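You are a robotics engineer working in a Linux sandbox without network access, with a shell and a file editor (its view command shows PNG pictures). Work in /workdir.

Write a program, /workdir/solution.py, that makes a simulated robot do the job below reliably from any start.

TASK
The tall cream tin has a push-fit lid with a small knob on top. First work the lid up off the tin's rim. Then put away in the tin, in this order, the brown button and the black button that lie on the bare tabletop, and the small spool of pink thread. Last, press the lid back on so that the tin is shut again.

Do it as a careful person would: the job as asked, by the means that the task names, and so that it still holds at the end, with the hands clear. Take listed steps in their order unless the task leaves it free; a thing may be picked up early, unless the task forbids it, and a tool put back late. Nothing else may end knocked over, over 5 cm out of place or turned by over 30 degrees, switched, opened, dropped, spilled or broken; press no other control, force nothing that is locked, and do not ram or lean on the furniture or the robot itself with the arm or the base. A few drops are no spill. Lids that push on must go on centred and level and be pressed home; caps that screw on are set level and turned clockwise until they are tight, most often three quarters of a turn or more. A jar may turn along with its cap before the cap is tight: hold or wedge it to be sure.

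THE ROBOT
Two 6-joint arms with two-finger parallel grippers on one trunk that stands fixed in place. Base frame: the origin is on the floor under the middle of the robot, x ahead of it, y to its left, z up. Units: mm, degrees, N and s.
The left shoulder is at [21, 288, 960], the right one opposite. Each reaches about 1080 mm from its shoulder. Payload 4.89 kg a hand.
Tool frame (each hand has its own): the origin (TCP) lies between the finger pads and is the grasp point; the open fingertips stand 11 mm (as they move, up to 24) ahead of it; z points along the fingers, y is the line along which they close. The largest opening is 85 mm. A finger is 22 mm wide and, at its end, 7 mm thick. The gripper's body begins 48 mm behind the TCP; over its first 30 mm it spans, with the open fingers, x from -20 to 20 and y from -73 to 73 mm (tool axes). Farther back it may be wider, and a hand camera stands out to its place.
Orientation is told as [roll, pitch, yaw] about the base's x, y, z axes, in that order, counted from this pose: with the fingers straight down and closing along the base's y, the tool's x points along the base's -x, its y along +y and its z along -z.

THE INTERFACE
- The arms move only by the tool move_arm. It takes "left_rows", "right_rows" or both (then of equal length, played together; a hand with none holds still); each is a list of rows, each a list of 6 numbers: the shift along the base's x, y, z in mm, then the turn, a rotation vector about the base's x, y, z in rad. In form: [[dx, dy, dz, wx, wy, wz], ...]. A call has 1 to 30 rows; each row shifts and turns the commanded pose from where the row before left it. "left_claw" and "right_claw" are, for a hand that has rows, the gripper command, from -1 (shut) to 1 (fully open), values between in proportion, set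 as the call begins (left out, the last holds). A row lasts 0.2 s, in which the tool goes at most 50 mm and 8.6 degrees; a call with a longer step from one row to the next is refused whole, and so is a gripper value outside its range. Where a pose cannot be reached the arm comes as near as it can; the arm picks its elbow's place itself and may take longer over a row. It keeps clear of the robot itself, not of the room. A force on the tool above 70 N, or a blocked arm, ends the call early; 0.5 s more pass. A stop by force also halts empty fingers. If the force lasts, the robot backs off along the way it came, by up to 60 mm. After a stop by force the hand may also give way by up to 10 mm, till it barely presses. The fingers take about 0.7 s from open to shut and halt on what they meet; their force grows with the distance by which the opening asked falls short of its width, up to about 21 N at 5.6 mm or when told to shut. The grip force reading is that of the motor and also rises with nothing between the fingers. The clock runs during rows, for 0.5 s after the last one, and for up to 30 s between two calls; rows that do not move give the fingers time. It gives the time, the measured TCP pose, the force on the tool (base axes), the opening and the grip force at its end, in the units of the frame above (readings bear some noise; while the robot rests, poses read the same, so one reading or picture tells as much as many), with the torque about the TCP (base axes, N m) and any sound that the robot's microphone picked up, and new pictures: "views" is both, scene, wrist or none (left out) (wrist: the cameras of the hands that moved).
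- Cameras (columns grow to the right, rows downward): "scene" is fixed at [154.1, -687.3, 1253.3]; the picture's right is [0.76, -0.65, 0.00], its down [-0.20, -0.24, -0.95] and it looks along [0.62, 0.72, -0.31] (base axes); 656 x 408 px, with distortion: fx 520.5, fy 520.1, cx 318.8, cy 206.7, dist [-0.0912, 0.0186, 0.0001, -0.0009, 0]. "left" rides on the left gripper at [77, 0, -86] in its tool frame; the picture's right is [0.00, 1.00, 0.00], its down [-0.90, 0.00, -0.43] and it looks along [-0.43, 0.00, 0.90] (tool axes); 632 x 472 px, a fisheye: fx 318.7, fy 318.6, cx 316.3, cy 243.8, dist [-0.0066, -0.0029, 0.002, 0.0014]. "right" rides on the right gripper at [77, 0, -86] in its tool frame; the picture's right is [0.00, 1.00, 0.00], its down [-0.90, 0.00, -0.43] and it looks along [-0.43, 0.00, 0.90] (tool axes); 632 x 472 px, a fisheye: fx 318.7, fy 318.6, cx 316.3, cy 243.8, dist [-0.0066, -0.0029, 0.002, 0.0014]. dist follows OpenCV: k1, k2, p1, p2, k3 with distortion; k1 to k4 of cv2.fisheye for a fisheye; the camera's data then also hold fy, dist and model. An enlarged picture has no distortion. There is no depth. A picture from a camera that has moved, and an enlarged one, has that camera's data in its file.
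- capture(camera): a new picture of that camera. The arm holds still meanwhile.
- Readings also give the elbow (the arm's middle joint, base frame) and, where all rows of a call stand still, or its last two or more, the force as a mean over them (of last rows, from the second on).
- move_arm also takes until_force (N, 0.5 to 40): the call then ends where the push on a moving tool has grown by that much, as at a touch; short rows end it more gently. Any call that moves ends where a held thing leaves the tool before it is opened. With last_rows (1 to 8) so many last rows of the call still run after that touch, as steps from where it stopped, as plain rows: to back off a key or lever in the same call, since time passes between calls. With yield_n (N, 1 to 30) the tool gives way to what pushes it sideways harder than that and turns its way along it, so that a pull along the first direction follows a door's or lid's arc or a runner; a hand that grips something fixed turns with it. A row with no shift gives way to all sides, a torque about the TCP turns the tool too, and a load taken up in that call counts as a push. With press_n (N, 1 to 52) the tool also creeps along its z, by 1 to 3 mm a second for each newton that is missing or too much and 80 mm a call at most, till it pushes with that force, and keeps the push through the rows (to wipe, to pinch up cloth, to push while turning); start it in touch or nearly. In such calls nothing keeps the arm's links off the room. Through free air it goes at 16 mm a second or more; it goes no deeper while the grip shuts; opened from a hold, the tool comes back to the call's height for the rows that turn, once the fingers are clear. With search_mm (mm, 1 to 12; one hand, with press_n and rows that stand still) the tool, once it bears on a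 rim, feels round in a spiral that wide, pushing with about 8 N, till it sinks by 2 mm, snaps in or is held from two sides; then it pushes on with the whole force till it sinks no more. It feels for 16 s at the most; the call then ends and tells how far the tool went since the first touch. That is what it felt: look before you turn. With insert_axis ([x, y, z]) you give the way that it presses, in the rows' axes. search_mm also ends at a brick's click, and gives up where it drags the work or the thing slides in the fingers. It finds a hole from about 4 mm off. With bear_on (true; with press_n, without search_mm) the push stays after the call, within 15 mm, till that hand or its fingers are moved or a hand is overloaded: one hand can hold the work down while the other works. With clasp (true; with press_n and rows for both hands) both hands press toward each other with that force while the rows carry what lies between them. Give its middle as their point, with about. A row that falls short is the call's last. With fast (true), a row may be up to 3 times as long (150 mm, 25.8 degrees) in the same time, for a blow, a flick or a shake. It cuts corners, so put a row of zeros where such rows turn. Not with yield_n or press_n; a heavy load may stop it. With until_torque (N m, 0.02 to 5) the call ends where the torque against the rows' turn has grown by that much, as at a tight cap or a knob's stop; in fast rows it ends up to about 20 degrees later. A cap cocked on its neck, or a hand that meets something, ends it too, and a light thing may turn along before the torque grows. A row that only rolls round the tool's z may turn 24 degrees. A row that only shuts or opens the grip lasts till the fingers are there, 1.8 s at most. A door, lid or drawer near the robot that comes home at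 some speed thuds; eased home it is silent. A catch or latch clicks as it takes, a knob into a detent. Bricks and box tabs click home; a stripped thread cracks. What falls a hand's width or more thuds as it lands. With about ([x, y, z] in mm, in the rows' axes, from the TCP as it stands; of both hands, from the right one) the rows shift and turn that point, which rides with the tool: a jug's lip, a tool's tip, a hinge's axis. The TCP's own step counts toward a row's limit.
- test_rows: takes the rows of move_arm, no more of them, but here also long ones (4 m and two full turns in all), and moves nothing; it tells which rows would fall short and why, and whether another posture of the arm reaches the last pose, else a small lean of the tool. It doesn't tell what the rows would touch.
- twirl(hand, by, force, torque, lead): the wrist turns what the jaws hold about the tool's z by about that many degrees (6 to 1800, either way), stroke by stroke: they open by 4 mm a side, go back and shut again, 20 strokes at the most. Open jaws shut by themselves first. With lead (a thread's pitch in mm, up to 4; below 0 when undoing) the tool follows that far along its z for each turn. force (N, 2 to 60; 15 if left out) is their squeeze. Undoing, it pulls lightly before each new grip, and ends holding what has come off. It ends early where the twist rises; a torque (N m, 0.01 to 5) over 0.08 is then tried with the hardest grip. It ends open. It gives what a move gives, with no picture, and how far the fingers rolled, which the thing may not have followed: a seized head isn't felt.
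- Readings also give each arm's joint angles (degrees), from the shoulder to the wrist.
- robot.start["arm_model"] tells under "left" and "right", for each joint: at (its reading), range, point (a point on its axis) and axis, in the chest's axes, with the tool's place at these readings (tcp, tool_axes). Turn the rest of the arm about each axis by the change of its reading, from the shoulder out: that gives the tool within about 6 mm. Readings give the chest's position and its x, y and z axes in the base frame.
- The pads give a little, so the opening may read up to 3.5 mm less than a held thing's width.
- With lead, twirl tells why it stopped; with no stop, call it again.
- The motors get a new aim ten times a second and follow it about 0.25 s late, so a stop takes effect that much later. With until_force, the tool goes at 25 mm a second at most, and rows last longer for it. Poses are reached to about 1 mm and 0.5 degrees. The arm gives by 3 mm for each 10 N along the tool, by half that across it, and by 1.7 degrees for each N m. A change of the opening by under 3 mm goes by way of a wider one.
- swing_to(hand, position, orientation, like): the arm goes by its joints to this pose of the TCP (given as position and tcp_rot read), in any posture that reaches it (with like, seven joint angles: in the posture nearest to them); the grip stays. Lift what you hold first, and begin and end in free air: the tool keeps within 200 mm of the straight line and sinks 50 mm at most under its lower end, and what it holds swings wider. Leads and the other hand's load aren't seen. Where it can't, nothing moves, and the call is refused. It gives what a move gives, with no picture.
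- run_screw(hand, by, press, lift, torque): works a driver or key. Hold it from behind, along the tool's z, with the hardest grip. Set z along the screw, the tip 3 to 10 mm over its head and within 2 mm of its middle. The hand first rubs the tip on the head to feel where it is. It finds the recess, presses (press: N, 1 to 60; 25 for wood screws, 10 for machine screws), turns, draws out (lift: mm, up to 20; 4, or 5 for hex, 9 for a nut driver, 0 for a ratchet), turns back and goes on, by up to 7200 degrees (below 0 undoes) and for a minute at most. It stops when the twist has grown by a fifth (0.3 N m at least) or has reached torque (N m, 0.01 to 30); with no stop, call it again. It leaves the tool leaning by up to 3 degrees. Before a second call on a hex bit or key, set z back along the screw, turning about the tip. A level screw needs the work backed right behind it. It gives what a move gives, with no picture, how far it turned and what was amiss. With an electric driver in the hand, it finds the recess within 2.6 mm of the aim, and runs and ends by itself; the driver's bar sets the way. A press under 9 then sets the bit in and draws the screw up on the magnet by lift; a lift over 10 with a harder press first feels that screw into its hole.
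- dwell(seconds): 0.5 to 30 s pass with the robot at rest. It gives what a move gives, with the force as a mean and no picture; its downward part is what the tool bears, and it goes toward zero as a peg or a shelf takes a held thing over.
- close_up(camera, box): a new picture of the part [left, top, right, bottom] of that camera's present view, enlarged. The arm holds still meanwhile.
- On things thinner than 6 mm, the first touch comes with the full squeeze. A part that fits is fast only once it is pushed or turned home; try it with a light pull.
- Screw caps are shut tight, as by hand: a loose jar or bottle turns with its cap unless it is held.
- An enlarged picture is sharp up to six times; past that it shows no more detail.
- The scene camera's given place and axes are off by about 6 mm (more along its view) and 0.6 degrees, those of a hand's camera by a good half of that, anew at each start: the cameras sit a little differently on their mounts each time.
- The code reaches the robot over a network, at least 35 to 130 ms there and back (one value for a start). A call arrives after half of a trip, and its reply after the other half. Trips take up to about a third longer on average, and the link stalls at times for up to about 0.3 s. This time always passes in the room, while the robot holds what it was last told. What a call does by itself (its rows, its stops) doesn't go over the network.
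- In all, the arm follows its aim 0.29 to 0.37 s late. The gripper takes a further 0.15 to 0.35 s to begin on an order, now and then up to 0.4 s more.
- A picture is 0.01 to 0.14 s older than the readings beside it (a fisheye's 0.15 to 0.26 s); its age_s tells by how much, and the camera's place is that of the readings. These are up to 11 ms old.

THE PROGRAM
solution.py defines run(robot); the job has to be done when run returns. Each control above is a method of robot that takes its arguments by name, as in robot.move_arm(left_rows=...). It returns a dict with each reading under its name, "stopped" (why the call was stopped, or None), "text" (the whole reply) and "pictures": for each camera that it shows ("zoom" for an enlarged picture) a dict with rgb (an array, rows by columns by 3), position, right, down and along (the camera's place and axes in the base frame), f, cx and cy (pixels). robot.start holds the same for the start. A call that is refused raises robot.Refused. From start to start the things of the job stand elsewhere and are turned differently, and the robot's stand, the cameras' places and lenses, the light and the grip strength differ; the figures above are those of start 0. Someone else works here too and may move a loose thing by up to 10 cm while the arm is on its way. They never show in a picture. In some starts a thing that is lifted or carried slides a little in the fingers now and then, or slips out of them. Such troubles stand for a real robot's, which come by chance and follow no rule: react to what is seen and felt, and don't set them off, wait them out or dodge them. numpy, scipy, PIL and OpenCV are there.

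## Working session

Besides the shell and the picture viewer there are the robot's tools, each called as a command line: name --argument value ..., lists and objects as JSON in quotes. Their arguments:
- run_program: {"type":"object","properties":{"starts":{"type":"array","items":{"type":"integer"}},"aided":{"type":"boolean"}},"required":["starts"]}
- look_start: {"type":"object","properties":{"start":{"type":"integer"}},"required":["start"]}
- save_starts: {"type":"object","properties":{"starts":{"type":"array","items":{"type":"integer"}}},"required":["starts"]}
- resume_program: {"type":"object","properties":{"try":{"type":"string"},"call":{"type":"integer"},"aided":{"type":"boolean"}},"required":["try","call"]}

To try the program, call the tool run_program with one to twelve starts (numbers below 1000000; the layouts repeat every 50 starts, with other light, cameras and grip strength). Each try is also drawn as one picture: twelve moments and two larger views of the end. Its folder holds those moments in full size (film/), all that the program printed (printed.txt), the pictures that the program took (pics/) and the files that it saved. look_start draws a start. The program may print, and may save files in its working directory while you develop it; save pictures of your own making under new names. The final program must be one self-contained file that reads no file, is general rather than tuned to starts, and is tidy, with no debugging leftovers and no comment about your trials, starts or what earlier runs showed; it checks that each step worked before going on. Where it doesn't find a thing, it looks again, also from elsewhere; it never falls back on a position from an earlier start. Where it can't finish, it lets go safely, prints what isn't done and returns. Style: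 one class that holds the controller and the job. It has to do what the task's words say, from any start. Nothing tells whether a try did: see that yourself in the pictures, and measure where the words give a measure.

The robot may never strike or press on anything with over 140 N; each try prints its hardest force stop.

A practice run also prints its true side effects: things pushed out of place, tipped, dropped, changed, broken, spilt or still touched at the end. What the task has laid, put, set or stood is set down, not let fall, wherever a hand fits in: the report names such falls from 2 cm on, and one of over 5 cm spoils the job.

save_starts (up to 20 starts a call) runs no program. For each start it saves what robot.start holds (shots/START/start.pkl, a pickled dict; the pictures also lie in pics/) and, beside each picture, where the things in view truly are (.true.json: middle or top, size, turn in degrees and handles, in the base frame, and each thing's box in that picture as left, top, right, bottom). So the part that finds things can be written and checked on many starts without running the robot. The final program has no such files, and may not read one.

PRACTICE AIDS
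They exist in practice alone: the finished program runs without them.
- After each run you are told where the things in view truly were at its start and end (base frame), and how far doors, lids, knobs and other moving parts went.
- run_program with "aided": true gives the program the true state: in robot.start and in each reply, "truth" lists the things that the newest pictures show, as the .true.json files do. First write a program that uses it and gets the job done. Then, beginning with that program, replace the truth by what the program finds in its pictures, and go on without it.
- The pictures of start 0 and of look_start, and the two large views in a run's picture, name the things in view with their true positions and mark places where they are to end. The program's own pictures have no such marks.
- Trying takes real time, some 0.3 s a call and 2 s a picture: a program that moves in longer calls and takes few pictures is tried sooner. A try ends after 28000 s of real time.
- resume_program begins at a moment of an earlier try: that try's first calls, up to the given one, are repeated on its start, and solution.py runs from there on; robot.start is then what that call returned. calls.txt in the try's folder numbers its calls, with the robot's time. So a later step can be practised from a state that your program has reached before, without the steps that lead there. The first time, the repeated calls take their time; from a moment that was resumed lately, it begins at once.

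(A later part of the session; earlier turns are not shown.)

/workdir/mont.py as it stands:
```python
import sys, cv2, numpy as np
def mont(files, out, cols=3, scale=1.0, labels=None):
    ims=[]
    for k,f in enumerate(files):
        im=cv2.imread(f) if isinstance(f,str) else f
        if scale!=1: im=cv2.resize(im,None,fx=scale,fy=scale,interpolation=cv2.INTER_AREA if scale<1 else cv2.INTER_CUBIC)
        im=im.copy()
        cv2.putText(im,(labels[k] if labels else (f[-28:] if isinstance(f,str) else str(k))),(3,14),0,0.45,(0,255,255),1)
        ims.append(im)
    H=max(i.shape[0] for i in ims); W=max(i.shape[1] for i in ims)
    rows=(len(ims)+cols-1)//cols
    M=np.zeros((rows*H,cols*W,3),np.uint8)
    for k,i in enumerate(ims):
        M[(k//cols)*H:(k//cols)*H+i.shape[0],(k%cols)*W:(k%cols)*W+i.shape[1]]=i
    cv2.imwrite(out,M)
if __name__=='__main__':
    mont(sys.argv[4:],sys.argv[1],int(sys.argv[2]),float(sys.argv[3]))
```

```bash
cd /workdir; cat > dev/base.py <<'E'
import numpy as np, cv2, pickle
from scipy.spatial.transform import Rotation as Rot
R0=np.diag([-1.,1,-1])
def ori(roll=0,pitch=0,yaw=0): return Rot.from_euler('xyz',[roll,pitch,yaw],degrees=True).as_matrix()@R0
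def claw(w): return float(np.clip(w/42.5-1,-1,1))
class B:
    def __init__(s,robot):
        s.r=robot; s.last=robot.start
        s.cmd={h:s.pose(h) for h in ('left','right')}
        s.log=[]
    def note(s,o):
        if 'left_position' in o: s.last=o
        return o
    def pose(s,h): return np.array(s.last[h+'_position'],float), ori(*s.last[h+'_tcp_rot'])
    def show(s,h,tag=''):
        o=s.last
        print(tag,'t',o['time_s'],h[0],o[h+'_position'],o[h+'_tcp_rot'],'F',o.get(h+'_mean force',o[h+'_force']),'T',o[h+'_torque'],'w',o[h+'_width'],(o['stopped'] or '')[:60], o.get('heard',''))
    def rows(s,d,w,step=40,turn=8):
        n=max(1,int(np.ceil(max(np.linalg.norm(d)/step,np.degrees(np.linalg.norm(w))/turn))))
        return [list(map(float,np.r_[d,w]/n))]*n
    def by(s,h,d=(0,0,0),w=(0,0,0),step=40,turn=8,width=None,still=0,**k):
        d=np.array(d,float); w=np.array(w,float)
        rows=s.rows(d,w,step,turn)+[[0.]*6]*still
        while rows:
            a={h+'_rows':rows[:30]}; rows=rows[30:]
            if width is not None: a[h+'_claw']=claw(width)
            o=s.note(s.r.move_arm(**a,**k))
            if o['stopped']: break
        p,R=s.cmd[h]
        if o['stopped']:
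            u=d/max(np.linalg.norm(d),1e-9)
            s.cmd[h]=(p+u*((s.pose(h)[0]-p)@u),R) if not w.any() else s.pose(h)
        else: s.cmd[h]=(p+d,Rot.from_rotvec(w).as_matrix()@R)
        return o
    def to(s,h,p=None,R=None,**k):
        p0,Rc=s.cmd[h]
        d=np.zeros(3) if p is None else np.array(p,float)-p0
        w=np.zeros(3) if R is None else Rot.from_matrix(R@Rc.T).as_rotvec()
        return s.by(h,d,w,**k)
    def grip(s,h,width,n=4): return s.by(h,width=width,still=n)
    def shot(s,h,tag='',box=None):
        o=s.r.capture(camera=h) if box is None else s.r.close_up(camera=h,box=box)
        p=list(o['pictures'].values())[0]
        s.log.append(dict(tag=tag,hand=h,pic=p,truth=o.get('truth'),read={k:v for k,v in s.last.items() if k not in('pictures','truth')}))
        return o
    def save(s): pickle.dump(s.log,open('log.pkl','wb'))
    def tr(s,o,names=('button tin','lid','button','thread spool')):
        print('   truth',[(t['name'],t['centre'],t['tilt']) for t in o['truth'] if t['name'] in names])
E
cat > dev/e3.py <<'E'
def run(robot):
    b=B(robot)
    T=robot.start['truth']
    tin=np.array(T[0]['centre']); x,y=tin[:2]
    h='right'
    b.to(h,[x,y,960],ori(0,0,0),width=45,still=2); b.show(h)
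    b.to(h,[x,y,932],step=10,still=2); b.show(h)
    b.grip(h,0); b.show(h,'grip')
    b.by(h,[0,0,60],step=5,still=6); b.show(h,'up')
    b.to(h,[760,-470,990]); b.to(h,[760,-470,830],step=20)
    b.to(h,[760,-470,800],step=3,until_force=3); b.show(h,'lid down')
    b.grip(h,45); b.by(h,[0,0,200])
    for k,t in enumerate(T[1:4]):
        px,py=t['centre'][:2]
        h='right' if k<2 else 'left'
        if k==2: b.to('right',[600,-500,1100])
        b.to(h,[px,py,990],ori(0,0,0),width=40 if k<2 else 55); b.to(h,[px,py,830],still=2); b.shot(h,'near')
        if k<2:
            b.to(h,[px,py,792],step=10); b.to(h,[px,py,775],step=2,until_force=3); b.show(h,'table')
            b.by(h,[0,0,1.5],still=2); b.show(h)
        else: b.to(h,[px,py,805],step=10,still=2)
        b.grip(h,0); b.show(h,'grip')
        b.to(h,[px,py,990],step=20); b.show(h,'up')
        if k==2:
            b.to(h,[x,y,990],ori(0,-32,-45))
            b.show(h,'over')
            b.to(h,[x,y,945],step=20,still=2)
        else:
            b.to(h,[x,y,990]); b.show(h,'over')
            b.to(h,[x,y,[868,915][k]],step=20,still=2)
        b.show(h,'in')
        b.grip(h,30 if k<2 else 40); b.show(h,'open')
        b.to(h,[x,y,980],step=20); b.tr(b.shot(h,'after'))
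    b.to('left',[550,300,1100],ori())
    h='right'
    b.to(h,[760,-470,1000],width=45); b.to(h,[760,-470,840],still=2); b.tr(b.shot(h,'lid')); b.to(h,[760,-470,811],step=10,still=2)
    b.grip(h,0); b.to(h,[760,-470,990],step=20)
    b.to(h,[x,y,990],still=2); b.tr(b.shot(h,'lidover'))
    b.to(h,[x,y,955],step=10,still=2); b.tr(b.shot(h,'lidover'))
    b.to(h,[x,y,920],step=2,until_force=3); b.show(h,'touch')
    for i in range(5):
        b.by(h,[0,0,-1.5],still=4); b.show(h,'press')
    b.tr(b.shot(h,'pressed'))
    b.by(h,[0,0,6],still=3); b.show(h)
    b.grip(h,45); b.by(h,[0,0,100]); b.tr(b.shot(h,'end'))
    b.save()
E
cat dev/base.py dev/e3.py > solution.py
```

```text
(no output)
```

run_program --starts '[2]' --aided true

```text
start 2: the program ran to its end; ended at 120 s after 69 calls; force stops 0; side effects: none; picture: runs/005_start2/film.png
truly, at the start (base frame, mm): button tin middle [774.0, -290.0, 827.0], turned -151.0 degrees; button middle [784.0, -165.0, 762.0], turned -83.0 degrees; button middle [866.0, -87.0, 762.0], turned 100.0 degrees; thread spool middle [834.0, 32.0, 781.0], turned -146.0 degrees; lid middle [774.0, -290.0, 903.0], turned -151.0 degrees
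truly, at the end (base frame, mm): button tin middle [774.0, -290.0, 827.0], turned -151.0 degrees; button middle [880.0, -96.0, 762.0], turned -71.0 degrees; thread spool middle [817.0, -237.0, 774.0], turned 68.0 degrees; lid middle [774.0, -290.0, 904.0], turned -152.0 degrees; wrapped thread roll middle [1047.0, -359.0, 791.0], turned 90.0 degrees; wrapped thread roll middle [1061.0, -210.0, 787.0], turned 90.0 degrees; presser lever middle [1076.0, -608.0, 980.0], turned to -0.0 degrees (shut 0.0, open 70.0)
truly, parts that move: zip tape turns from 0 (shut) to 100 (open) degrees: 0.3 at the start, 0.3 to 0.3 on the way, 0.3 at the end; presser lever turns from 0 (shut) to 70 (open) degrees: -0 at the start, -0 to -0 on the way, -0 at the end; bobbin cover slides from 0 (shut) to 68 (open) mm: 0 at the start, 0 to 0 on the way, 0 at the end; thread tension nut turns from -150 (shut) to 150 (open) degrees: 0 at the start, 0 to 0 on the way, 0 at the end; needle bar slides from 0 (shut) to 23 (open) mm: 0 at the start, 0 to 0 on the way, 0 at the end; presser bar slides from 0 (shut) to 12 (open) mm: -0 at the start, -0 to -0 on the way, -0 at the end; roller foot turns from 0 (shut) to 360 (open) degrees: 0 at the start, 0 to 0 on the way, 0 at the end; zip tape turns from 0 (shut) to 100 (open) degrees: 0.3 at the start, 0.3 to 0.3 on the way, 0.3 at the end
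0.01] w 27.5  
over t 82.0 l [791.4, -195.1, 989.5] [-2.8, -22.3, -30.3] F [-0.5, -1.3, 0.3] T [0.03, -0.02, 0.03] w 0.0 stopped in row 8 (left hand): the held thing left the tool;  thud
in t 83.7 l [777.7, -263.0, 956.0] [-2.8, -22.3, -30.3] F [0.3, 0.8, -0.1] T [0.0, 0.03, 0.01] w 0.0  
open t 85.9 l [777.7, -262.9, 956.1] [-2.8, -22.3, -30.3] F [-0.03, 0.07, -0.01] T [-0.02, 0.0, 0.02] w 40.0  
   truth [('button tin', [774.0, -290.0, 827.0], 0), ('button', [774.0, -290.0, 766.0], 0), ('button', [880.0, -96.0, 762.0], 180), ('thread spool', [817.0, -237.0, 774.0], 90), ('lid', [760.0, -471.0, 782.0], 0)]
   truth [('button tin', [774.0, -290.0, 827.0], 0), ('button', [774.0, -290.0, 766.0], 0), ('button', [880.0, -96.0, 762.0], 180), ('thread spool', [817.0, -237.0, 774.0], 90), ('lid', [760.0, -471.0, 782.0], 0)]
   truth [('button tin', [774.0, -290.0, 827.0], 0), ('button', [774.0, -290.0, 766.0], 0), ('button', [880.0, -96.0, 762.0], 180), ('thread spool', [817.0, -237.0, 774.0], 90), ('lid', [774.0, -290.0, 958.0], 4)]
   truth [('button tin', [774.0, -290.0, 827.0], 0), ('button', [774.0, -290.0, 766.0], 0), ('button', [880.0, -96.0, 762.0], 180), ('thread spool', [817.0, -237.0, 774.0], 90), ('lid', [773.0, -290.0, 922.0], 4)]
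touch t 106.5 r [772.7, -289.2, 954.4] [0.1, -0.2, 0.0] F [-0.4, -0.6, 0.0] T [0.05, 0.01, 0.0] w 20.2 stopped in row 3 (right hand): the force on the tool changed 
press t 108.2 r [773.5, -289.4, 954.4] [0.3, -0.2, 0.0] F [-0.18, -0.09, 2.31] T [0.13, 0.02, 0.0] w 20.2  
press t 109.8 r [773.5, -289.4, 954.0] [0.6, -0.3, 0.0] F [-0.31, -0.42, 5.76] T [0.32, 0.0, 0.04] w 20.2  
press t 111.5 r [773.6, -289.5, 952.8] [0.6, -0.3, 0.0] F [-0.41, -0.25, 6.46] T [0.33, -0.05, 0.02] w 20.2  
press t 113.2 r [773.8, -289.5, 951.8] [0.6, -0.3, 0.0] F [-0.01, -0.5, 6.05] T [0.35, -0.01, -0.01] w 20.2  
press t 114.8 r [773.7, -289.4, 950.7] [0.6, -0.3, 0.0] F [-0.43, -0.34, 6.32] T [0.32, -0.01, 0.02] w 21.1  
   truth [('button tin', [774.0, -289.0, 828.0], 1), ('button', [774.0, -290.0, 767.0], 1), ('button', [880.0, -96.0, 762.0], 180), ('thread spool', [817.0, -237.0, 774.0], 90), ('lid', [775.0, -289.0, 917.0], 0)]
 t 116.4 r [773.5, -289.6, 952.9] [0.1, -0.1, 0.0] F [-0.14, 0.13, -0.61] T [0.0, 0.01, -0.01] w 21.1  
   truth [('button tin', [774.0, -290.0, 827.0], 0), ('button', [774.0, -290.0, 766.0], 0), ('button', [880.0, -96.0, 762.0], 180), ('thread spool', [817.0, -237.0, 774.0], 90), ('lid', [774.0, -290.0, 904.0], 0)]
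```

```bash
cd /workdir; cut -c1-220 runs/005_start2/printed.txt | head -24; ls runs/005_start2; python3 mont.py view/a.jpg 4 0.75 $(ls runs/005_start2/pics/*.png | grep -v 000_)
```

```text
 t 3.1 r [774.9, -289.7, 958.9] [0.0, 0.0, 0.0] F [0.63, 0.13, -0.17] T [-0.02, -0.01, 0.02] w 45.1  
 t 4.8 r [774.3, -289.0, 931.9] [0.0, 0.0, 0.0] F [0.32, 0.18, 0.08] T [0.01, 0.0, 0.01] w 45.1  
grip t 7.0 r [774.3, -289.0, 931.7] [0.0, 0.0, 0.0] F [0.11, -0.01, 0.1] T [-0.03, -0.01, 0.02] w 20.8  pop
up t 11.3 r [774.4, -289.9, 991.9] [0.0, 0.0, 0.0] F [0.12, -0.12, -0.78] T [-0.01, 0.01, 0.0] w 20.8  
lid down t 17.7 r [760.7, -470.4, 810.8] [0.0, -0.1, 0.0] F [-0.6, 0.0, 0.9] T [0.03, 0.01, 0.0] w 20.8 stopped in row 9 (right hand): the force on the tool changed 
table t 29.4 r [784.3, -165.5, 782.4] [0.0, -0.1, 0.0] F [-0.8, 0.4, 0.5] T [-0.01, 0.02, -0.01] w 40.5 stopped in row 7 (right hand): the force on the tool changed 
 t 30.6 r [784.3, -165.3, 783.4] [0.1, -0.1, 0.0] F [0.06, 0.14, 0.39] T [-0.04, 0.01, 0.02] w 39.9  
grip t 32.9 r [784.2, -165.4, 784.7] [0.1, -0.1, 0.0] F [0.15, 0.02, 0.35] T [0.02, -0.01, 0.01] w 21.6  
up t 35.8 r [784.6, -165.7, 989.8] [0.1, -0.1, 0.0] F [0.1, -0.2, 0.7] T [0.02, 0.0, 0.0] w 21.6  
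over t 37.3 r [774.5, -289.7, 989.5] [0.1, -0.1, 0.0] F [-0.4, 0.1, 0.0] T [0.01, 0.0, -0.02] w 21.6  
in t 39.7 r [774.1, -290.2, 867.8] [0.1, -0.1, 0.0] F [-0.04, 0.07, -0.11] T [-0.02, 0.01, -0.01] w 21.6  
open t 41.8 r [774.0, -290.2, 867.9] [0.1, -0.1, 0.0] F [-0.08, 0.26, -0.22] T [0.04, -0.01, 0.01] w 30.6  
   truth [('button tin', [774.0, -290.0, 827.0], 0), ('button', [774.0, -290.0, 766.0], 0), ('button', [866.0, -87.0, 762.0], 0), ('thread spool', [834.0, 32.0, 781.0], 0), ('lid', [760.0, -471.0, 782.0], 0)]
table t 51.1 r [866.4, -87.1, 782.4] [0.0, -0.1, 0.0] F [-0.1, -0.7, 0.0] T [0.04, -0.01, -0.02] w 40.5 stopped in row 7 (right hand): the force on the tool changed 
 t 52.4 r [866.6, -87.0, 783.5] [0.1, -0.1, 0.0] F [-0.34, -0.02, 0.29] T [-0.03, -0.03, 0.01] w 40.5  
grip t 54.5 r [866.5, -87.1, 784.5] [0.1, -0.1, 0.0] F [-0.13, 0.09, 0.07] T [-0.02, 0.0, -0.03] w 21.5  
up t 57.2 r [866.5, -86.6, 955.0] [0.0, 0.1, 0.0] F [0.9, -0.3, -0.7] T [0.03, 0.04, 0.0] w 0.1 stopped in row 11 (right hand): the held thing left the tool 
over t 59.9 r [774.7, -289.0, 992.7] [0.0, -0.1, 0.0] F [0.1, -0.3, 1.0] T [-0.02, -0.01, -0.01] w 0.1  
in t 62.6 r [773.0, -290.0, 917.6] [0.1, -0.1, 0.0] F [0.13, -0.12, -0.31] T [0.0, 0.03, 0.01] w 0.1  
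open t 64.9 r [773.0, -290.0, 917.6] [0.1, -0.1, 0.0] F [0.12, 0.24, 0.01] T [-0.01, 0.03, -0.01] w 29.7  
   truth [('button tin', [774.0, -290.0, 827.0], 0), ('button', [774.0, -290.0, 766.0], 0), ('button', [867.0, -93.0, 762.0], 180), ('thread spool', [834.0, 32.0, 781.0], 0), ('lid', [760.0, -471.0, 782.0], 0)]
grip t 77.2 l [834.8, 31.8, 805.1] [0.0, 0.0, 0.0] F [0.1, 0.02, 0.18] T [0.03, 0.02, 0.01] w 27.5  
up t 79.8 l [833.9, 32.1, 989.5] [0.0, 0.0, 0.0] F [0.4, 0.7, -0.2] T [0.0, 0.0, 0.01] w 27.5  
over t 82.0 l [791.4, -195.1, 989.5] [-2.8, -22.3, -30.3] F [-0.5, -1.3, 0.3] T [0.03, -0.02, 0.03] w 0.0 stopped in row 8 (left hand): the held thing left the tool;  thud
calls.txt
film
film.png
log.pkl
pics
printed.txt
solution.py
```

View /workdir/view/a.jpg

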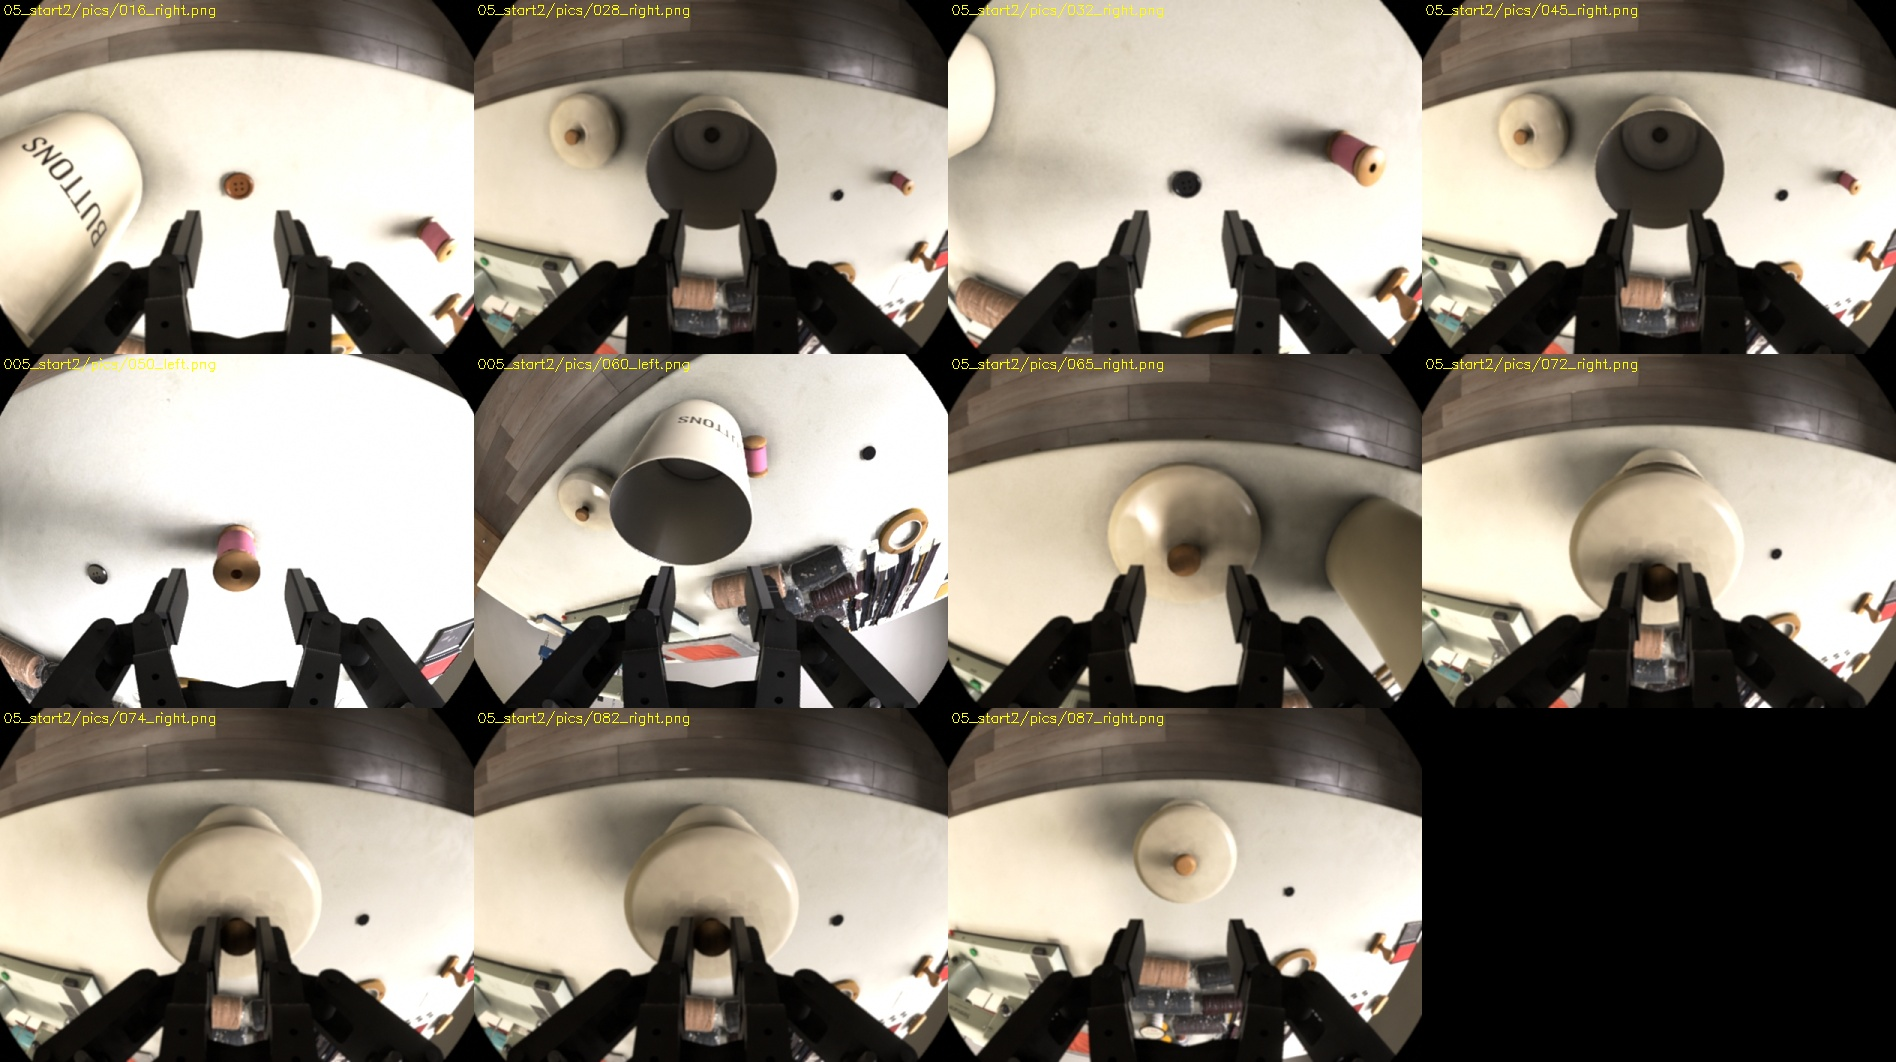

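```bash
cd /workdir; tail -3 runs/005_start2/calls.txt; cat > dev/e4.py <<'E'
def run(robot):
    b=B(robot); h='right'; x,y=774,-290
    b.to(h,[x,y,962],ori(),width=0,still=3); b.show(h)
    b.to(h,[x,y,940],step=1.5,until_force=2); b.show(h,'touch')
    for i in range(8):
        b.by(h,[0,0,-1.5],still=3); b.show(h,'press')
    b.by(h,[0,0,25],still=2); b.tr(b.shot(h))
    b.grip(h,45); b.to(h,[x,y,932],step=10,still=3); b.show(h)
    b.grip(h,28); b.show(h,'pre')
    b.grip(h,0); b.show(h,'grip')
    for i in range(5):
        b.by(h,[0,0,1.5],still=5); b.show(h,'pull')
    b.tr(b.shot(h))
    for dx,dy in [(0,0),(2,0),(0,2),(-3.5,0),(0,-3.5),(5,0)]:
        b.to(h,[x+dx,y+dy,960],step=6,still=2); b.show(h,f'off {dx} {dy}')
        b.to(h,[x+dx,y+dy,925],step=2,until_force=6); b.show(h,'  touch')
        b.by(h,[0,0,-3],still=4); b.show(h,'  press'); o=b.shot(h); b.tr(o,('button tin','lid'))
        x,y=[t['centre'] for t in o['truth'] if t['name']=='button tin'][0][:2]
        b.by(h,[0,0,25],step=3); b.show(h,'  up')
E
cat dev/base.py dev/e4.py > solution.py
```

```text
67 118.7 s move_arm
68 120.0 s move_arm
69 120.0 s capture
```

resume_program --try "005_start2" --call 69 --aided true

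```text
start 2: the program ran to its end; ended at 209 s after 52 calls; force stops 0; side effects: button tin/cap is still touched; picture: runs/006_start2/film.png
truly, at the start (base frame, mm): button tin middle [774.0, -290.0, 827.0], turned -151.0 degrees; button middle [784.0, -165.0, 762.0], turned -83.0 degrees; button middle [866.0, -87.0, 762.0], turned 100.0 degrees; thread spool middle [834.0, 32.0, 781.0], turned -146.0 degrees; lid middle [774.0, -290.0, 903.0], turned -151.0 degrees
truly, at the end (base frame, mm): button tin middle [773.0, -289.0, 827.0], turned -151.0 degrees; button middle [774.0, -289.0, 766.0], turned -69.0 degrees; button middle [880.0, -96.0, 762.0], turned -71.0 degrees; thread spool middle [817.0, -237.0, 774.0], turned 67.0 degrees; lid middle [778.0, -290.0, 941.0], turned -149.0 degrees; wrapped thread roll middle [1047.0, -359.0, 791.0], turned 90.0 degrees; wrapped thread roll middle [1061.0, -210.0, 787.0], turned 90.0 degrees; strip of clear wrapping film middle [1116.0, -186.0, 767.0], its own corners [[1112.0, -242.0, 766.0], [1139.0, -154.0, 793.0], [1127.0, -133.0, 770.0], [1107.0, -214.0, 784.0]], 76% lying open; wrapped thread roll middle [1143.0, -352.0, 789.0], turned 90.0 degrees; zip tape middle [1107.0, -107.0, 764.0], turned to 0.3 degrees (shut 0.0, open 100.0); waxed thread roll middle [1165.0, -204.0, 787.0], turned 90.0 degrees; presser lever middle [1076.0, -608.0, 980.0], turned to -0.0 degrees (shut 0.0, open 70.0); double-sided tape roll middle [1078.0, -33.0, 766.0], turned 90.0 degrees
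truly, parts that move: zip tape turns from 0 (shut) to 100 (open) degrees: 0.3 at the start, 0.3 to 0.3 on the way, 0.3 at the end; presser lever turns from 0 (shut) to 70 (open) degrees: -0 at the start, -0 to -0 on the way, -0 at the end; bobbin cover slides from 0 (shut) to 68 (open) mm: 0 at the start, 0 to 0 on the way, 0 at the end; thread tension nut turns from -150 (shut) to 150 (open) degrees: 0 at the start, 0 to 0 on the way, 0 at the end; needle bar slides from 0 (shut) to 23 (open) mm: 0 at the start, 0 to 0 on the way, 0 at the end; presser bar slides from 0 (shut) to 12 (open) mm: -0 at the start, -0 to -0 on the way, -0 at the end; roller foot turns from 0 (shut) to 360 (open) degrees: 0 at the start, 0 to 0 on the way, 0 at the end; zip tape turns from 0 (shut) to 100 (open) degrees: 0.3 at the start, 0.3 to 0.3 on the way, 0.3 at the end
 tin', [773.0, -290.0, 828.0], 0), ('lid', [775.0, -291.0, 919.0], 3)]
  up t 174.3 r [775.0, -289.8, 970.9] [0.1, 0.1, 0.0] F [0.0, -0.2, 0.1] T [-0.01, -0.03, 0.01] w 20.8  
off 0 2 t 175.8 r [773.4, -288.3, 960.0] [0.1, 0.1, 0.0] F [-0.44, -0.08, -0.73] T [0.03, -0.01, 0.0] w 20.8  
  touch t 179.7 r [773.5, -288.5, 934.5] [0.1, 0.1, 0.0] F [-0.9, -0.5, 1.2] T [0.03, -0.01, -0.01] w 20.8 stopped in row 17 (right hand): the force on the tool change 
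  press t 181.4 r [773.2, -287.8, 933.9] [0.4, -0.1, -0.1] F [0.65, -0.76, 5.3] T [0.19, -0.04, 0.0] w 20.8  
   truth [('button tin', [773.0, -289.0, 828.0], 0), ('lid', [773.0, -288.0, 905.0], 3)]
  up t 183.9 r [773.1, -288.0, 957.1] [0.1, 0.1, 0.0] F [0.7, 0.3, -0.8] T [0.01, 0.0, -0.01] w 20.8  
off -3.5 0 t 185.2 r [769.5, -288.9, 959.6] [0.1, 0.1, 0.0] F [0.13, 0.16, -0.29] T [0.0, 0.03, 0.01] w 20.8  
  touch t 187.6 r [769.3, -289.0, 948.6] [0.2, 0.1, 0.0] F [-0.3, 0.7, 0.3] T [0.04, 0.0, 0.01] w 20.8 stopped in row 9 (right hand): the force on the tool changed 
  press t 189.3 r [769.4, -289.1, 948.1] [0.6, -0.1, 0.0] F [-0.75, -0.27, 5.32] T [0.3, -0.02, 0.04] w 20.8  
   truth [('button tin', [773.0, -289.0, 828.0], 0), ('lid', [770.0, -290.0, 919.0], 2)]
  up t 191.8 r [769.3, -289.2, 971.1] [0.1, 0.1, 0.0] F [0.2, -0.7, -1.5] T [-0.01, 0.01, -0.01] w 20.8  
off 0 -3.5 t 193.3 r [773.2, -292.7, 959.9] [0.1, 0.1, 0.0] F [0.25, 0.11, -0.84] T [0.01, 0.0, -0.01] w 20.8  
  touch t 195.8 r [773.5, -292.6, 948.6] [0.1, 0.1, 0.0] F [0.4, 0.0, -0.3] T [-0.01, -0.01, -0.01] w 20.8 stopped in row 10 (right hand): the force on the tool change 
  press t 197.5 r [773.6, -292.5, 948.1] [0.5, 0.1, 0.1] F [-0.45, -0.53, 4.71] T [0.26, 0.05, 0.02] w 20.8  
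   truth [('button tin', [773.0, -289.0, 828.0], 0), ('lid', [774.0, -293.0, 919.0], 2)]
  up t 200.1 r [773.0, -292.1, 970.6] [0.1, 0.1, 0.0] F [0.5, -0.2, -1.1] T [-0.01, 0.01, 0.0] w 20.8  
off 5 0 t 201.9 r [778.2, -289.7, 960.2] [0.1, 0.1, 0.0] F [0.18, -0.14, -0.71] T [-0.01, 0.0, 0.01] w 20.8  
  touch t 204.4 r [778.1, -288.8, 947.9] [0.1, 0.1, 0.0] F [0.7, 0.4, 0.2] T [0.05, 0.04, 0.0] w 20.8 stopped in row 10 (right hand): the force on the tool change 
  press t 206.1 r [778.3, -289.0, 947.4] [0.5, 0.2, 0.0] F [-0.27, -0.38, 4.9] T [0.26, 0.13, 0.01] w 20.8  
   truth [('button tin', [773.0, -289.0, 828.0], 0), ('lid', [778.0, -290.0, 918.0], 2)]
  up t 208.7 r [778.2, -289.1, 969.7] [0.1, 0.1, 0.0] F [-0.1, 0.2, -0.9] T [0.0, 0.02, -0.04] w 20.8
```

```bash
cd /workdir; cut -c1-200 runs/006_start2/printed.txt | head -30
```

```text
 t 121.9 r [773.7, -290.3, 962.3] [0.1, 0.1, 0.0] F [0.33, -0.06, -0.57] T [-0.01, -0.01, -0.01] w 0.2  
touch t 124.7 r [773.8, -290.3, 950.0] [0.1, 0.1, 0.0] F [-0.1, 0.7, 0.9] T [0.02, -0.02, -0.02] w 0.2 stopped in row 11 (right hand): the force on the tool change 
press t 126.4 r [773.8, -290.3, 949.9] [0.1, 0.1, 0.0] F [-0.02, 0.14, 2.15] T [0.0, 0.0, 0.01] w 0.2  
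press t 127.9 r [773.6, -290.3, 948.7] [0.1, 0.1, 0.0] F [-0.68, -0.2, 4.92] T [-0.01, -0.01, -0.01] w 0.2  snap
press t 129.3 r [773.6, -290.3, 948.7] [0.1, 0.0, 0.0] F [-0.51, -0.23, 6.72] T [-0.03, -0.02, 0.0] w 0.2  
press t 130.8 r [773.6, -290.3, 948.7] [0.0, 0.0, 0.0] F [-1.65, -0.55, 10.43] T [-0.04, 0.08, 0.02] w 0.2  
press t 132.3 r [773.6, -290.3, 948.7] [0.0, -0.1, 0.0] F [-2.06, -0.31, 14.06] T [0.01, 0.05, 0.02] w 0.2  
press t 133.7 r [773.7, -290.3, 948.7] [0.0, -0.1, 0.0] F [-2.61, -0.58, 16.03] T [0.0, 0.07, 0.02] w 0.2  
press t 135.3 r [773.7, -290.3, 948.7] [0.0, -0.1, 0.0] F [-2.68, -0.44, 18.2] T [-0.06, 0.07, -0.01] w 0.2  
press t 136.8 r [773.8, -290.2, 948.6] [0.0, -0.2, 0.0] F [-3.41, -0.48, 21.93] T [-0.02, 0.1, 0.01] w 0.2  
   truth [('button tin', [774.0, -290.0, 827.0], 0), ('button', [774.0, -290.0, 766.0], 0), ('button', [880.0, -96.0, 762.0], 180), ('thread spool', [817.0, -237.0, 774.0], 90), ('lid', [774.0, -290.0
 t 142.5 r [774.2, -289.9, 932.2] [0.1, 0.1, 0.0] F [0.18, 0.11, -0.18] T [0.01, 0.0, -0.01] w 45.2  
pre t 144.6 r [774.2, -289.9, 932.2] [0.1, 0.1, 0.0] F [-0.01, 0.0, 0.05] T [0.01, 0.01, 0.02] w 28.1  
grip t 146.7 r [774.2, -289.9, 931.8] [0.1, 0.1, 0.0] F [-0.13, 0.01, 0.08] T [0.02, -0.02, 0.02] w 20.8  pop
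pull t 148.5 r [773.9, -290.2, 933.5] [0.1, 0.1, 0.0] F [-0.23, 0.1, 0.46] T [0.01, -0.02, 0.03] w 20.8  
pull t 150.4 r [774.0, -289.9, 934.2] [0.1, 0.1, 0.0] F [0.19, -0.08, -0.29] T [-0.02, 0.01, -0.01] w 20.8  
pull t 152.3 r [774.3, -290.2, 936.1] [0.1, 0.1, 0.0] F [-0.04, 0.13, -0.51] T [0.0, -0.03, 0.02] w 20.8  
pull t 154.1 r [774.1, -290.2, 937.7] [0.1, 0.1, 0.0] F [0.03, 0.09, -0.6] T [0.0, 0.0, 0.01] w 20.8  
pull t 156.0 r [774.2, -290.0, 938.4] [0.1, 0.1, 0.0] F [0.03, -0.25, -0.81] T [0.01, 0.02, 0.02] w 20.8  
   truth [('button tin', [774.0, -290.0, 827.0], 0), ('button', [774.0, -290.0, 766.0], 0), ('button', [880.0, -96.0, 762.0], 180), ('thread spool', [817.0, -237.0, 774.0], 90), ('lid', [774.0, -290.0
off 0 0 t 158.0 r [773.6, -290.0, 959.1] [0.1, 0.1, 0.0] F [-0.34, 0.03, -0.28] T [0.01, -0.05, -0.03] w 20.8  
  touch t 162.2 r [773.5, -290.1, 932.5] [0.1, 0.1, 0.0] F [0.2, -0.2, 0.9] T [0.0, -0.01, 0.03] w 20.8 stopped in row 18 (right hand): the force on the tool change snap
  press t 163.8 r [773.5, -290.0, 932.5] [0.1, 0.1, 0.0] F [-0.6, -0.1, 5.99] T [0.0, 0.08, 0.0] w 20.8  
   truth [('button tin', [773.0, -290.0, 827.0], 0), ('lid', [773.0, -290.0, 903.0], 0)]
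  up t 166.4 r [773.5, -290.1, 954.7] [0.1, 0.1, 0.0] F [-0.4, 0.9, -0.5] T [0.0, -0.03, 0.0] w 20.8  pop
off 2 0 t 167.7 r [775.0, -290.1, 959.5] [0.1, 0.1, 0.0] F [-0.25, -0.04, -0.56] T [0.01, 0.0, 0.03] w 20.8  
  touch t 170.0 r [775.0, -289.8, 949.1] [0.2, 0.1, 0.0] F [-0.1, -0.3, 1.2] T [0.13, -0.03, -0.01] w 20.8 stopped in row 9 (right hand): the force on the tool changed 
  press t 171.7 r [775.0, -289.8, 948.7] [0.6, 0.0, 0.0] F [-0.53, -0.33, 5.29] T [0.26, 0.0, 0.05] w 20.8  
   truth [('button tin', [773.0, -290.0, 828.0], 0), ('lid', [775.0, -291.0, 919.0], 3)]
  up t 174.3 r [775.0, -289.8, 970.9] [0.1, 0.1, 0.0] F [0.0, -0.2, 0.1] T [-0.01, -0.03, 0.01] w 20.8  
```

```bash
cd /workdir; grep -n "" runs/006_start2/calls.txt | sed -n '86,96p'; cat > dev/e5.py <<'E'
def run(robot):
    b=B(robot); h='right'; x,y=773.5,-290
    def where(tag):
        o=b.shot(h); b.tr(o,('button tin','lid'))
        return [t['centre'] for t in o['truth'] if t['name']=='button tin'][0][:2]
    b.by(h,[0,0,25],step=3)
    for dx,dy in [(2,0),(0,-3),(-2.5,2.5)]:
        b.to(h,[x+dx,y+dy,954],step=6,still=2); b.show(h,f'off {dx} {dy}')
        o=b.note(robot.move_arm(right_rows=[[0]*6]*3,press_n=10,search_mm=5)); b.show(h,'  search'); print('     ',o['stopped'], o['text'].split('chest axes')[1][50:])
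        b.cmd[h]=(b.pose(h)[0],ori())
        x,y=where('')
        b.to(h,[*b.pose(h)[0][:2],960],step=3); b.show(h,'  up')
    for dx,dy in [(0,0),(2,0),(0,-3),(-2.5,2.5),(2.5,2.5)]:
        # hook
        T=Rot.from_euler('y',6,degrees=True).as_matrix()
        off=np.array([0,0,51.])
        b.to(h,np.array([x+dx+6,y+dy,905])+T@off,T@ori(),step=6,still=2); b.show(h,f'hook {dx} {dy}')
        b.by(h,[0,0,-20],step=2,until_force=1.5); b.show(h,'  touch')
        b.by(h,[0,0,1.2],still=1)
        b.by(h,[-9,0,0],step=2,still=3); b.show(h,'  slid'); where('')
        b.by(h,[0,0,0],[0,np.radians(-6),0],turn=1.5,about=[48.,0,-56.],still=2); b.cmd[h]=(b.pose(h)[0],ori()); b.show(h,'  level')
        b.by(h,[0,0,-20],step=2,until_force=7); b.show(h,'  press')
        x,y=where('')
        b.to(h,[*b.pose(h)[0][:2],960],step=3); b.show(h,'  up')
E
cat dev/base.py dev/e5.py > solution.py
```

```text
86:86 148.5 s move_arm
87:87 150.4 s move_arm
88:88 152.3 s move_arm
89:89 154.1 s move_arm
90:90 156.0 s move_arm
91:91 156.1 s capture
92:92 158.0 s move_arm
93:93 162.2 s move_arm
94:94 163.8 s move_arm
95:95 163.9 s capture
96:96 166.4 s move_arm
```

resume_program --try "006_start2" --call 91 --aided true

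```text
start 2: the program ran to its end; ended at 271 s after 58 calls; force stops 0; side effects: button tin/cap is still touched; picture: runs/007_start2/film.png
truly, at the start (base frame, mm): button tin middle [774.0, -290.0, 827.0], turned -151.0 degrees; button middle [784.0, -165.0, 762.0], turned -83.0 degrees; button middle [866.0, -87.0, 762.0], turned 100.0 degrees; thread spool middle [834.0, 32.0, 781.0], turned -146.0 degrees; lid middle [774.0, -290.0, 903.0], turned -151.0 degrees
truly, at the end (base frame, mm): button tin middle [765.0, -285.0, 827.0], turned -148.0 degrees; button middle [880.0, -96.0, 762.0], turned -71.0 degrees; thread spool middle [828.0, -217.0, 774.0], turned 60.0 degrees; lid middle [765.0, -284.0, 932.0], turned -150.0 degrees; wrapped thread roll middle [1047.0, -359.0, 791.0], turned 90.0 degrees; wrapped thread roll middle [1061.0, -210.0, 787.0], turned 90.0 degrees; strip of clear wrapping film middle [1116.0, -186.0, 767.0], its own corners [[1112.0, -242.0, 766.0], [1139.0, -154.0, 793.0], [1127.0, -133.0, 770.0], [1107.0, -214.0, 784.0]], 76% lying open; wrapped thread roll middle [1143.0, -352.0, 789.0], turned 90.0 degrees; zip tape middle [1107.0, -107.0, 764.0], turned to 0.3 degrees (shut 0.0, open 100.0); waxed thread roll middle [1165.0, -204.0, 787.0], turned 90.0 degrees; double-sided tape roll middle [1078.0, -33.0, 766.0], turned 90.0 degrees
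truly, parts that move: presser lever turns from 0 (shut) to 70 (open) degrees: -0 at the start, -0 to -0 on the way, -0 at the end; zip tape turns from 0 (shut) to 100 (open) degrees: 0.3 at the start, 0.3 to 0.3 on the way, 0.3 at the end; bobbin cover slides from 0 (shut) to 68 (open) mm: 0 at the start, 0 to 0 on the way, 0 at the end
] w 20.8  
   truth [('button tin', [770.0, -287.0, 827.0], 0), ('lid', [773.0, -290.0, 921.0], 5)]
  level t 241.6 r [770.3, -288.2, 947.0] [-0.8, -1.0, 0.9] F [0.6, 0.08, 5.92] T [0.34, 0.07, -0.03] w 20.8  
  press t 243.1 r [770.7, -288.3, 946.3] [-1.1, -0.9, 0.9] F [-0.5, 0.5, 2.5] T [0.15, 0.06, 0.0] w 20.8 stopped in row 4 (right hand): the force on the tool changed 
   truth [('button tin', [770.0, -287.0, 827.0], 0), ('lid', [771.0, -289.0, 918.0], 1)]
  up t 244.8 r [770.9, -288.2, 959.3] [-1.3, -1.0, 0.9] F [-0.4, -0.1, 0.1] T [-0.02, -0.03, 0.01] w 20.8  
hook -2.5 2.5 t 246.3 r [778.2, -285.0, 954.5] [-1.3, 4.4, 0.9] F [0.16, 0.17, -0.58] T [0.0, -0.02, 0.0] w 20.8  
  touch t 248.4 r [777.8, -285.0, 943.4] [-1.3, 4.4, 0.9] F [-0.4, 0.3, 0.7] T [0.01, 0.0, -0.03] w 20.8 stopped in row 8 (right hand): the force on the tool changed 
  slid t 251.8 r [770.0, -284.7, 944.8] [-1.3, 5.0, 0.9] F [0.14, -0.07, -0.7] T [0.0, 0.02, 0.0] w 20.8  
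   truth [('button tin', [766.0, -286.0, 827.0], 0), ('lid', [767.0, -285.0, 916.0], 5)]
  level t 253.9 r [764.0, -284.8, 939.1] [-1.4, -1.3, 0.9] F [0.21, 0.15, -0.48] T [-0.03, -0.02, 0.0] w 20.8  
  press t 256.0 r [764.7, -284.9, 932.0] [-1.1, -1.1, 0.9] F [0.8, 0.5, 0.3] T [0.03, -0.04, 0.02] w 20.8 stopped in row 8 (right hand): the force on the tool changed snap
   truth [('button tin', [765.0, -286.0, 828.0], 0), ('lid', [765.0, -285.0, 903.0], 1)]
  up t 258.8 r [765.0, -285.0, 959.5] [-1.4, -1.4, 0.9] F [0.3, -0.2, -0.4] T [-0.01, 0.01, -0.02] w 20.8  pop
hook 2.5 2.5 t 260.4 r [779.1, -283.0, 955.5] [-1.3, 4.8, 0.9] F [-0.09, -0.09, -0.56] T [-0.02, -0.01, 0.03] w 20.8  
  touch t 262.6 r [779.4, -282.9, 943.8] [-1.2, 4.8, 0.9] F [0.0, 0.0, 0.9] T [0.04, 0.03, 0.0] w 20.8 stopped in row 8 (right hand): the force on the tool changed 
  slid t 265.9 r [770.4, -283.4, 945.5] [-1.3, 4.8, 0.9] F [0.04, 0.09, -0.45] T [-0.01, -0.02, 0.02] w 20.8  
   truth [('button tin', [765.0, -286.0, 827.0], 0), ('lid', [768.0, -284.0, 917.0], 5)]
  level t 268.1 r [765.0, -283.2, 944.2] [-1.7, -1.0, 0.9] F [-0.02, 0.71, 7.52] T [-0.27, 0.36, -0.05] w 20.8  
  press t 269.5 r [765.1, -283.7, 942.3] [-1.8, -1.1, 0.9] F [-0.2, 0.1, 0.0] T [-0.03, -0.02, 0.0] w 20.8 stopped in row 4 (right hand): the force on the tool changed 
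   truth [('button tin', [765.0, -285.0, 827.0], 0), ('lid', [765.0, -285.0, 914.0], 2)]
  up t 271.4 r [764.6, -283.1, 960.6] [-1.5, -1.5, 0.9] F [1.0, -0.4, -0.6] T [-0.03, -0.02, -0.02] w 20.8
```

```bash
cd /workdir; cut -c1-330 runs/007_start2/printed.txt | head -36
```

```text
off 2 0 t 160.1 r [775.4, -289.7, 954.3] [0.1, 0.1, 0.0] F [0.37, -0.05, -0.78] T [0.02, 0.02, 0.01] w 20.8  
  search t 162.9 r [774.9, -289.8, 932.4] [0.1, 0.0, 0.0] F [-0.75, 0.08, 2.08] T [0.04, -0.03, 0.02] w 20.8 stopped in row 3 (right hand): it sank and bears again, or i snap
      stopped in row 3 (right hand): it sank and bears again, or is held from two sides; the commanded pose is now the measured one 0.0, 1.0]]
heard: snap
stopped in row 3 (right hand): it sank and bears again, or is held from two sides; the commanded pose is now the measured one
   truth [('button tin', [775.0, -290.0, 827.0], 0), ('lid', [775.0, -290.0, 903.0], 0)]
  up t 165.7 r [775.1, -289.9, 960.0] [0.1, 0.1, 0.0] F [0.6, 0.4, -1.0] T [0.0, 0.0, -0.02] w 20.8  pop
off 0 -3 t 167.2 r [775.1, -292.8, 953.8] [0.1, 0.1, 0.0] F [-0.02, 0.24, -0.42] T [0.02, -0.01, 0.01] w 20.8  
  search t 181.2 r [777.5, -286.7, 932.0] [0.0, -1.1, 0.3] F [-0.02, -0.23, 6.9] T [-0.08, 0.01, 0.01] w 20.8 stopped in row 3 (right hand): it sank and bears again, or i snap
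      stopped in row 3 (right hand): it sank and bears again, or is held from two sides; the commanded pose is now the measured one 001, 1.0]]
heard: snap
stopped in row 3 (right hand): it sank and bears again, or is held from two sides; the commanded pose is now the measured one
   truth [('button tin', [777.0, -287.0, 827.0], 0), ('lid', [777.0, -287.0, 903.0], 0)]
  up t 183.9 r [777.9, -287.4, 959.9] [0.2, -1.1, 0.3] F [-1.0, -0.6, -0.8] T [0.01, 0.0, 0.02] w 20.8  pop
off -2.5 2.5 t 185.4 r [775.4, -285.6, 954.0] [0.2, -1.1, 0.3] F [-0.39, -0.12, -0.74] T [0.0, 0.03, -0.03] w 20.8  
  search t 203.1 r [770.3, -279.9, 943.4] [-1.9, -1.6, 0.9] F [-0.24, 0.1, 7.14] T [-0.25, -0.14, -0.08] w 20.8  
      None 0.0, 1.0]]
   truth [('button tin', [776.0, -285.0, 827.0], 0), ('lid', [771.0, -281.0, 915.0], 4)]
  up t 205.0 r [770.1, -278.8, 955.7] [-1.6, -1.3, 0.9] F [-0.5, -0.3, -0.7] T [0.0, -0.02, 0.01] w 20.8  
hook 0 0 t 206.9 r [787.4, -284.1, 951.2] [-1.2, 4.9, 0.9] F [-0.01, -0.17, -0.44] T [0.0, -0.06, 0.02] w 20.8  
  touch t 208.2 r [787.6, -284.4, 947.2] [-1.1, 4.9, 0.9] F [-0.3, 0.0, 0.7] T [0.05, 0.02, 0.0] w 20.8 stopped in row 4 (right hand): the force on the tool changed 
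  slid t 211.6 r [778.7, -284.4, 948.0] [-1.2, 4.8, 0.9] F [0.21, 0.04, -0.6] T [0.02, 0.01, -0.04] w 20.8  
   truth [('button tin', [775.0, -285.0, 827.0], 0), ('lid', [776.0, -285.0, 919.0], 5)]
  level t 213.8 r [773.1, -284.4, 943.1] [-1.5, -1.1, 0.8] F [0.04, 0.27, -0.31] T [-0.01, 0.02, -0.02] w 20.8  
  press t 216.1 r [773.7, -284.6, 933.2] [-1.1, -1.0, 0.9] F [0.2, -0.6, 0.5] T [0.05, 0.05, 0.0] w 20.8 stopped in row 9 (right hand): the force on the tool changed 
   truth [('button tin', [774.0, -285.0, 828.0], 0), ('lid', [774.0, -285.0, 904.0], 2)]
  up t 218.6 r [773.4, -284.3, 959.8] [-1.4, -1.4, 0.9] F [0.3, -0.1, -0.7] T [0.0, 0.01, -0.04] w 20.8  
hook 2 0 t 220.3 r [787.6, -284.6, 955.5] [-1.2, 4.9, 0.9] F [0.08, 0.22, -0.91] T [0.0, 0.0, -0.02] w 20.8  
  touch t 222.3 r [787.4, -284.1, 945.6] [-1.1, 5.0, 0.9] F [0.3, -0.1, -0.4] T [0.09, 0.02, 0.05] w 20.8 stopped in row 7 (right hand): the force on the tool changed 
  slid t 225.6 r [778.8, -284.0, 947.3] [-1.2, 4.9, 0.9] F [0.08, 0.04, -0.65] T [-0.02, -0.01, 0.03] w 20.8  
   truth [('button tin', [774.0, -285.0, 827.0], 0), ('lid', [776.0, -285.0, 919.0], 5)]
  level t 227.8 r [773.0, -284.1, 941.3] [-1.5, -1.2, 0.9] F [0.05, -0.11, -0.66] T [0.02, 0.0, 0.04] w 20.8  
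  press t 230.0 r [773.2, -284.1, 932.9] [-1.4, -1.2, 0.9] F [0.0, 0.9, 2.3] T [0.07, -0.02, -0.01] w 20.8 stopped in row 8 (right hand): the force on the tool changed 
   truth [('button tin', [774.0, -285.0, 827.0], 0), ('lid', [774.0, -285.0, 904.0], 2)]
  up t 232.8 r [773.0, -284.1, 958.9] [-1.5, -1.1, 0.9] F [-0.5, 0.3, -0.9] T [0.04, -0.05, -0.01] w 20.8  
hook 0 -3 t 234.4 r [784.0, -288.6, 955.0] [-1.2, 4.6, 0.9] F [0.14, -0.04, -0.67] T [0.02, 0.01, 0.02] w 20.8  
```

```bash
cd /workdir; sed -n '18,23p' runs/005_start2/calls.txt; cat > dev/e6.py <<'E'
def run(robot):
    b=B(robot); h='right'; x,y=774,-290
    b.to(h,[x,y,950],step=20,still=1); b.show(h)
    b.grip(h,30); b.show(h)
    b.to(h,[x,y,1000],step=20,still=6); b.tr(b.shot(h))
E
cat dev/base.py dev/e6.py > solution.py; python3 - <<'E'
import pickle,numpy as np,sys
sys.path.insert(0,'dev'); from base import *
np.set_printoptions(precision=2,suppress=True)
for e in pickle.load(open('runs/005_start2/log.pkl','rb')):
    h=e['hand'];p=e['pic'];R=ori(*e['read'][h+'_tcp_rot']);t=np.array(e['read'][h+'_position'])
    C=np.c_[p['right'],p['down'],p['along']]
    print(h,R.T@(p['position']-t),Rot.from_matrix(R.T@C).as_euler('xyz',degrees=True),p['age_s'])
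E
```

```text
18 37.3 s move_arm
19 39.7 s move_arm
20 41.8 s move_arm
21 43.7 s move_arm
22 43.8 s capture
23 45.6 s move_arm
right [ 75.65   0.15 -86.93] [-25.53  -0.01  90.03] 0.212
right [ 75.3    0.35 -87.26] [-25.47  -0.    90.06] 0.205
right [ 75.65   0.25 -87.03] [-25.54  -0.02  90.05] 0.203
right [ 76.1    0.35 -86.97] [-25.49   0.02  90.05] 0.2
left [ 76.2  -0.7 -87.6] [-25.52   0.01  90.01] 0.196
left [ 75.62  -0.41 -87.19] [-25.55   0.03  90.05] 0.193
right [ 75.9    0.05 -86.77] [-25.47  -0.    90.04] 0.205
right [ 76.15   0.05 -86.93] [-25.57   0.01  90.01] 0.203
right [ 75.6    0.35 -86.86] [-25.47   0.    90.03] 0.203
right [ 75.65  -0.09 -87.  ] [-25.48   0.07  89.99] 0.208
right [ 75.9    0.25 -86.97] [-25.51  -0.    90.05] 0.21
```

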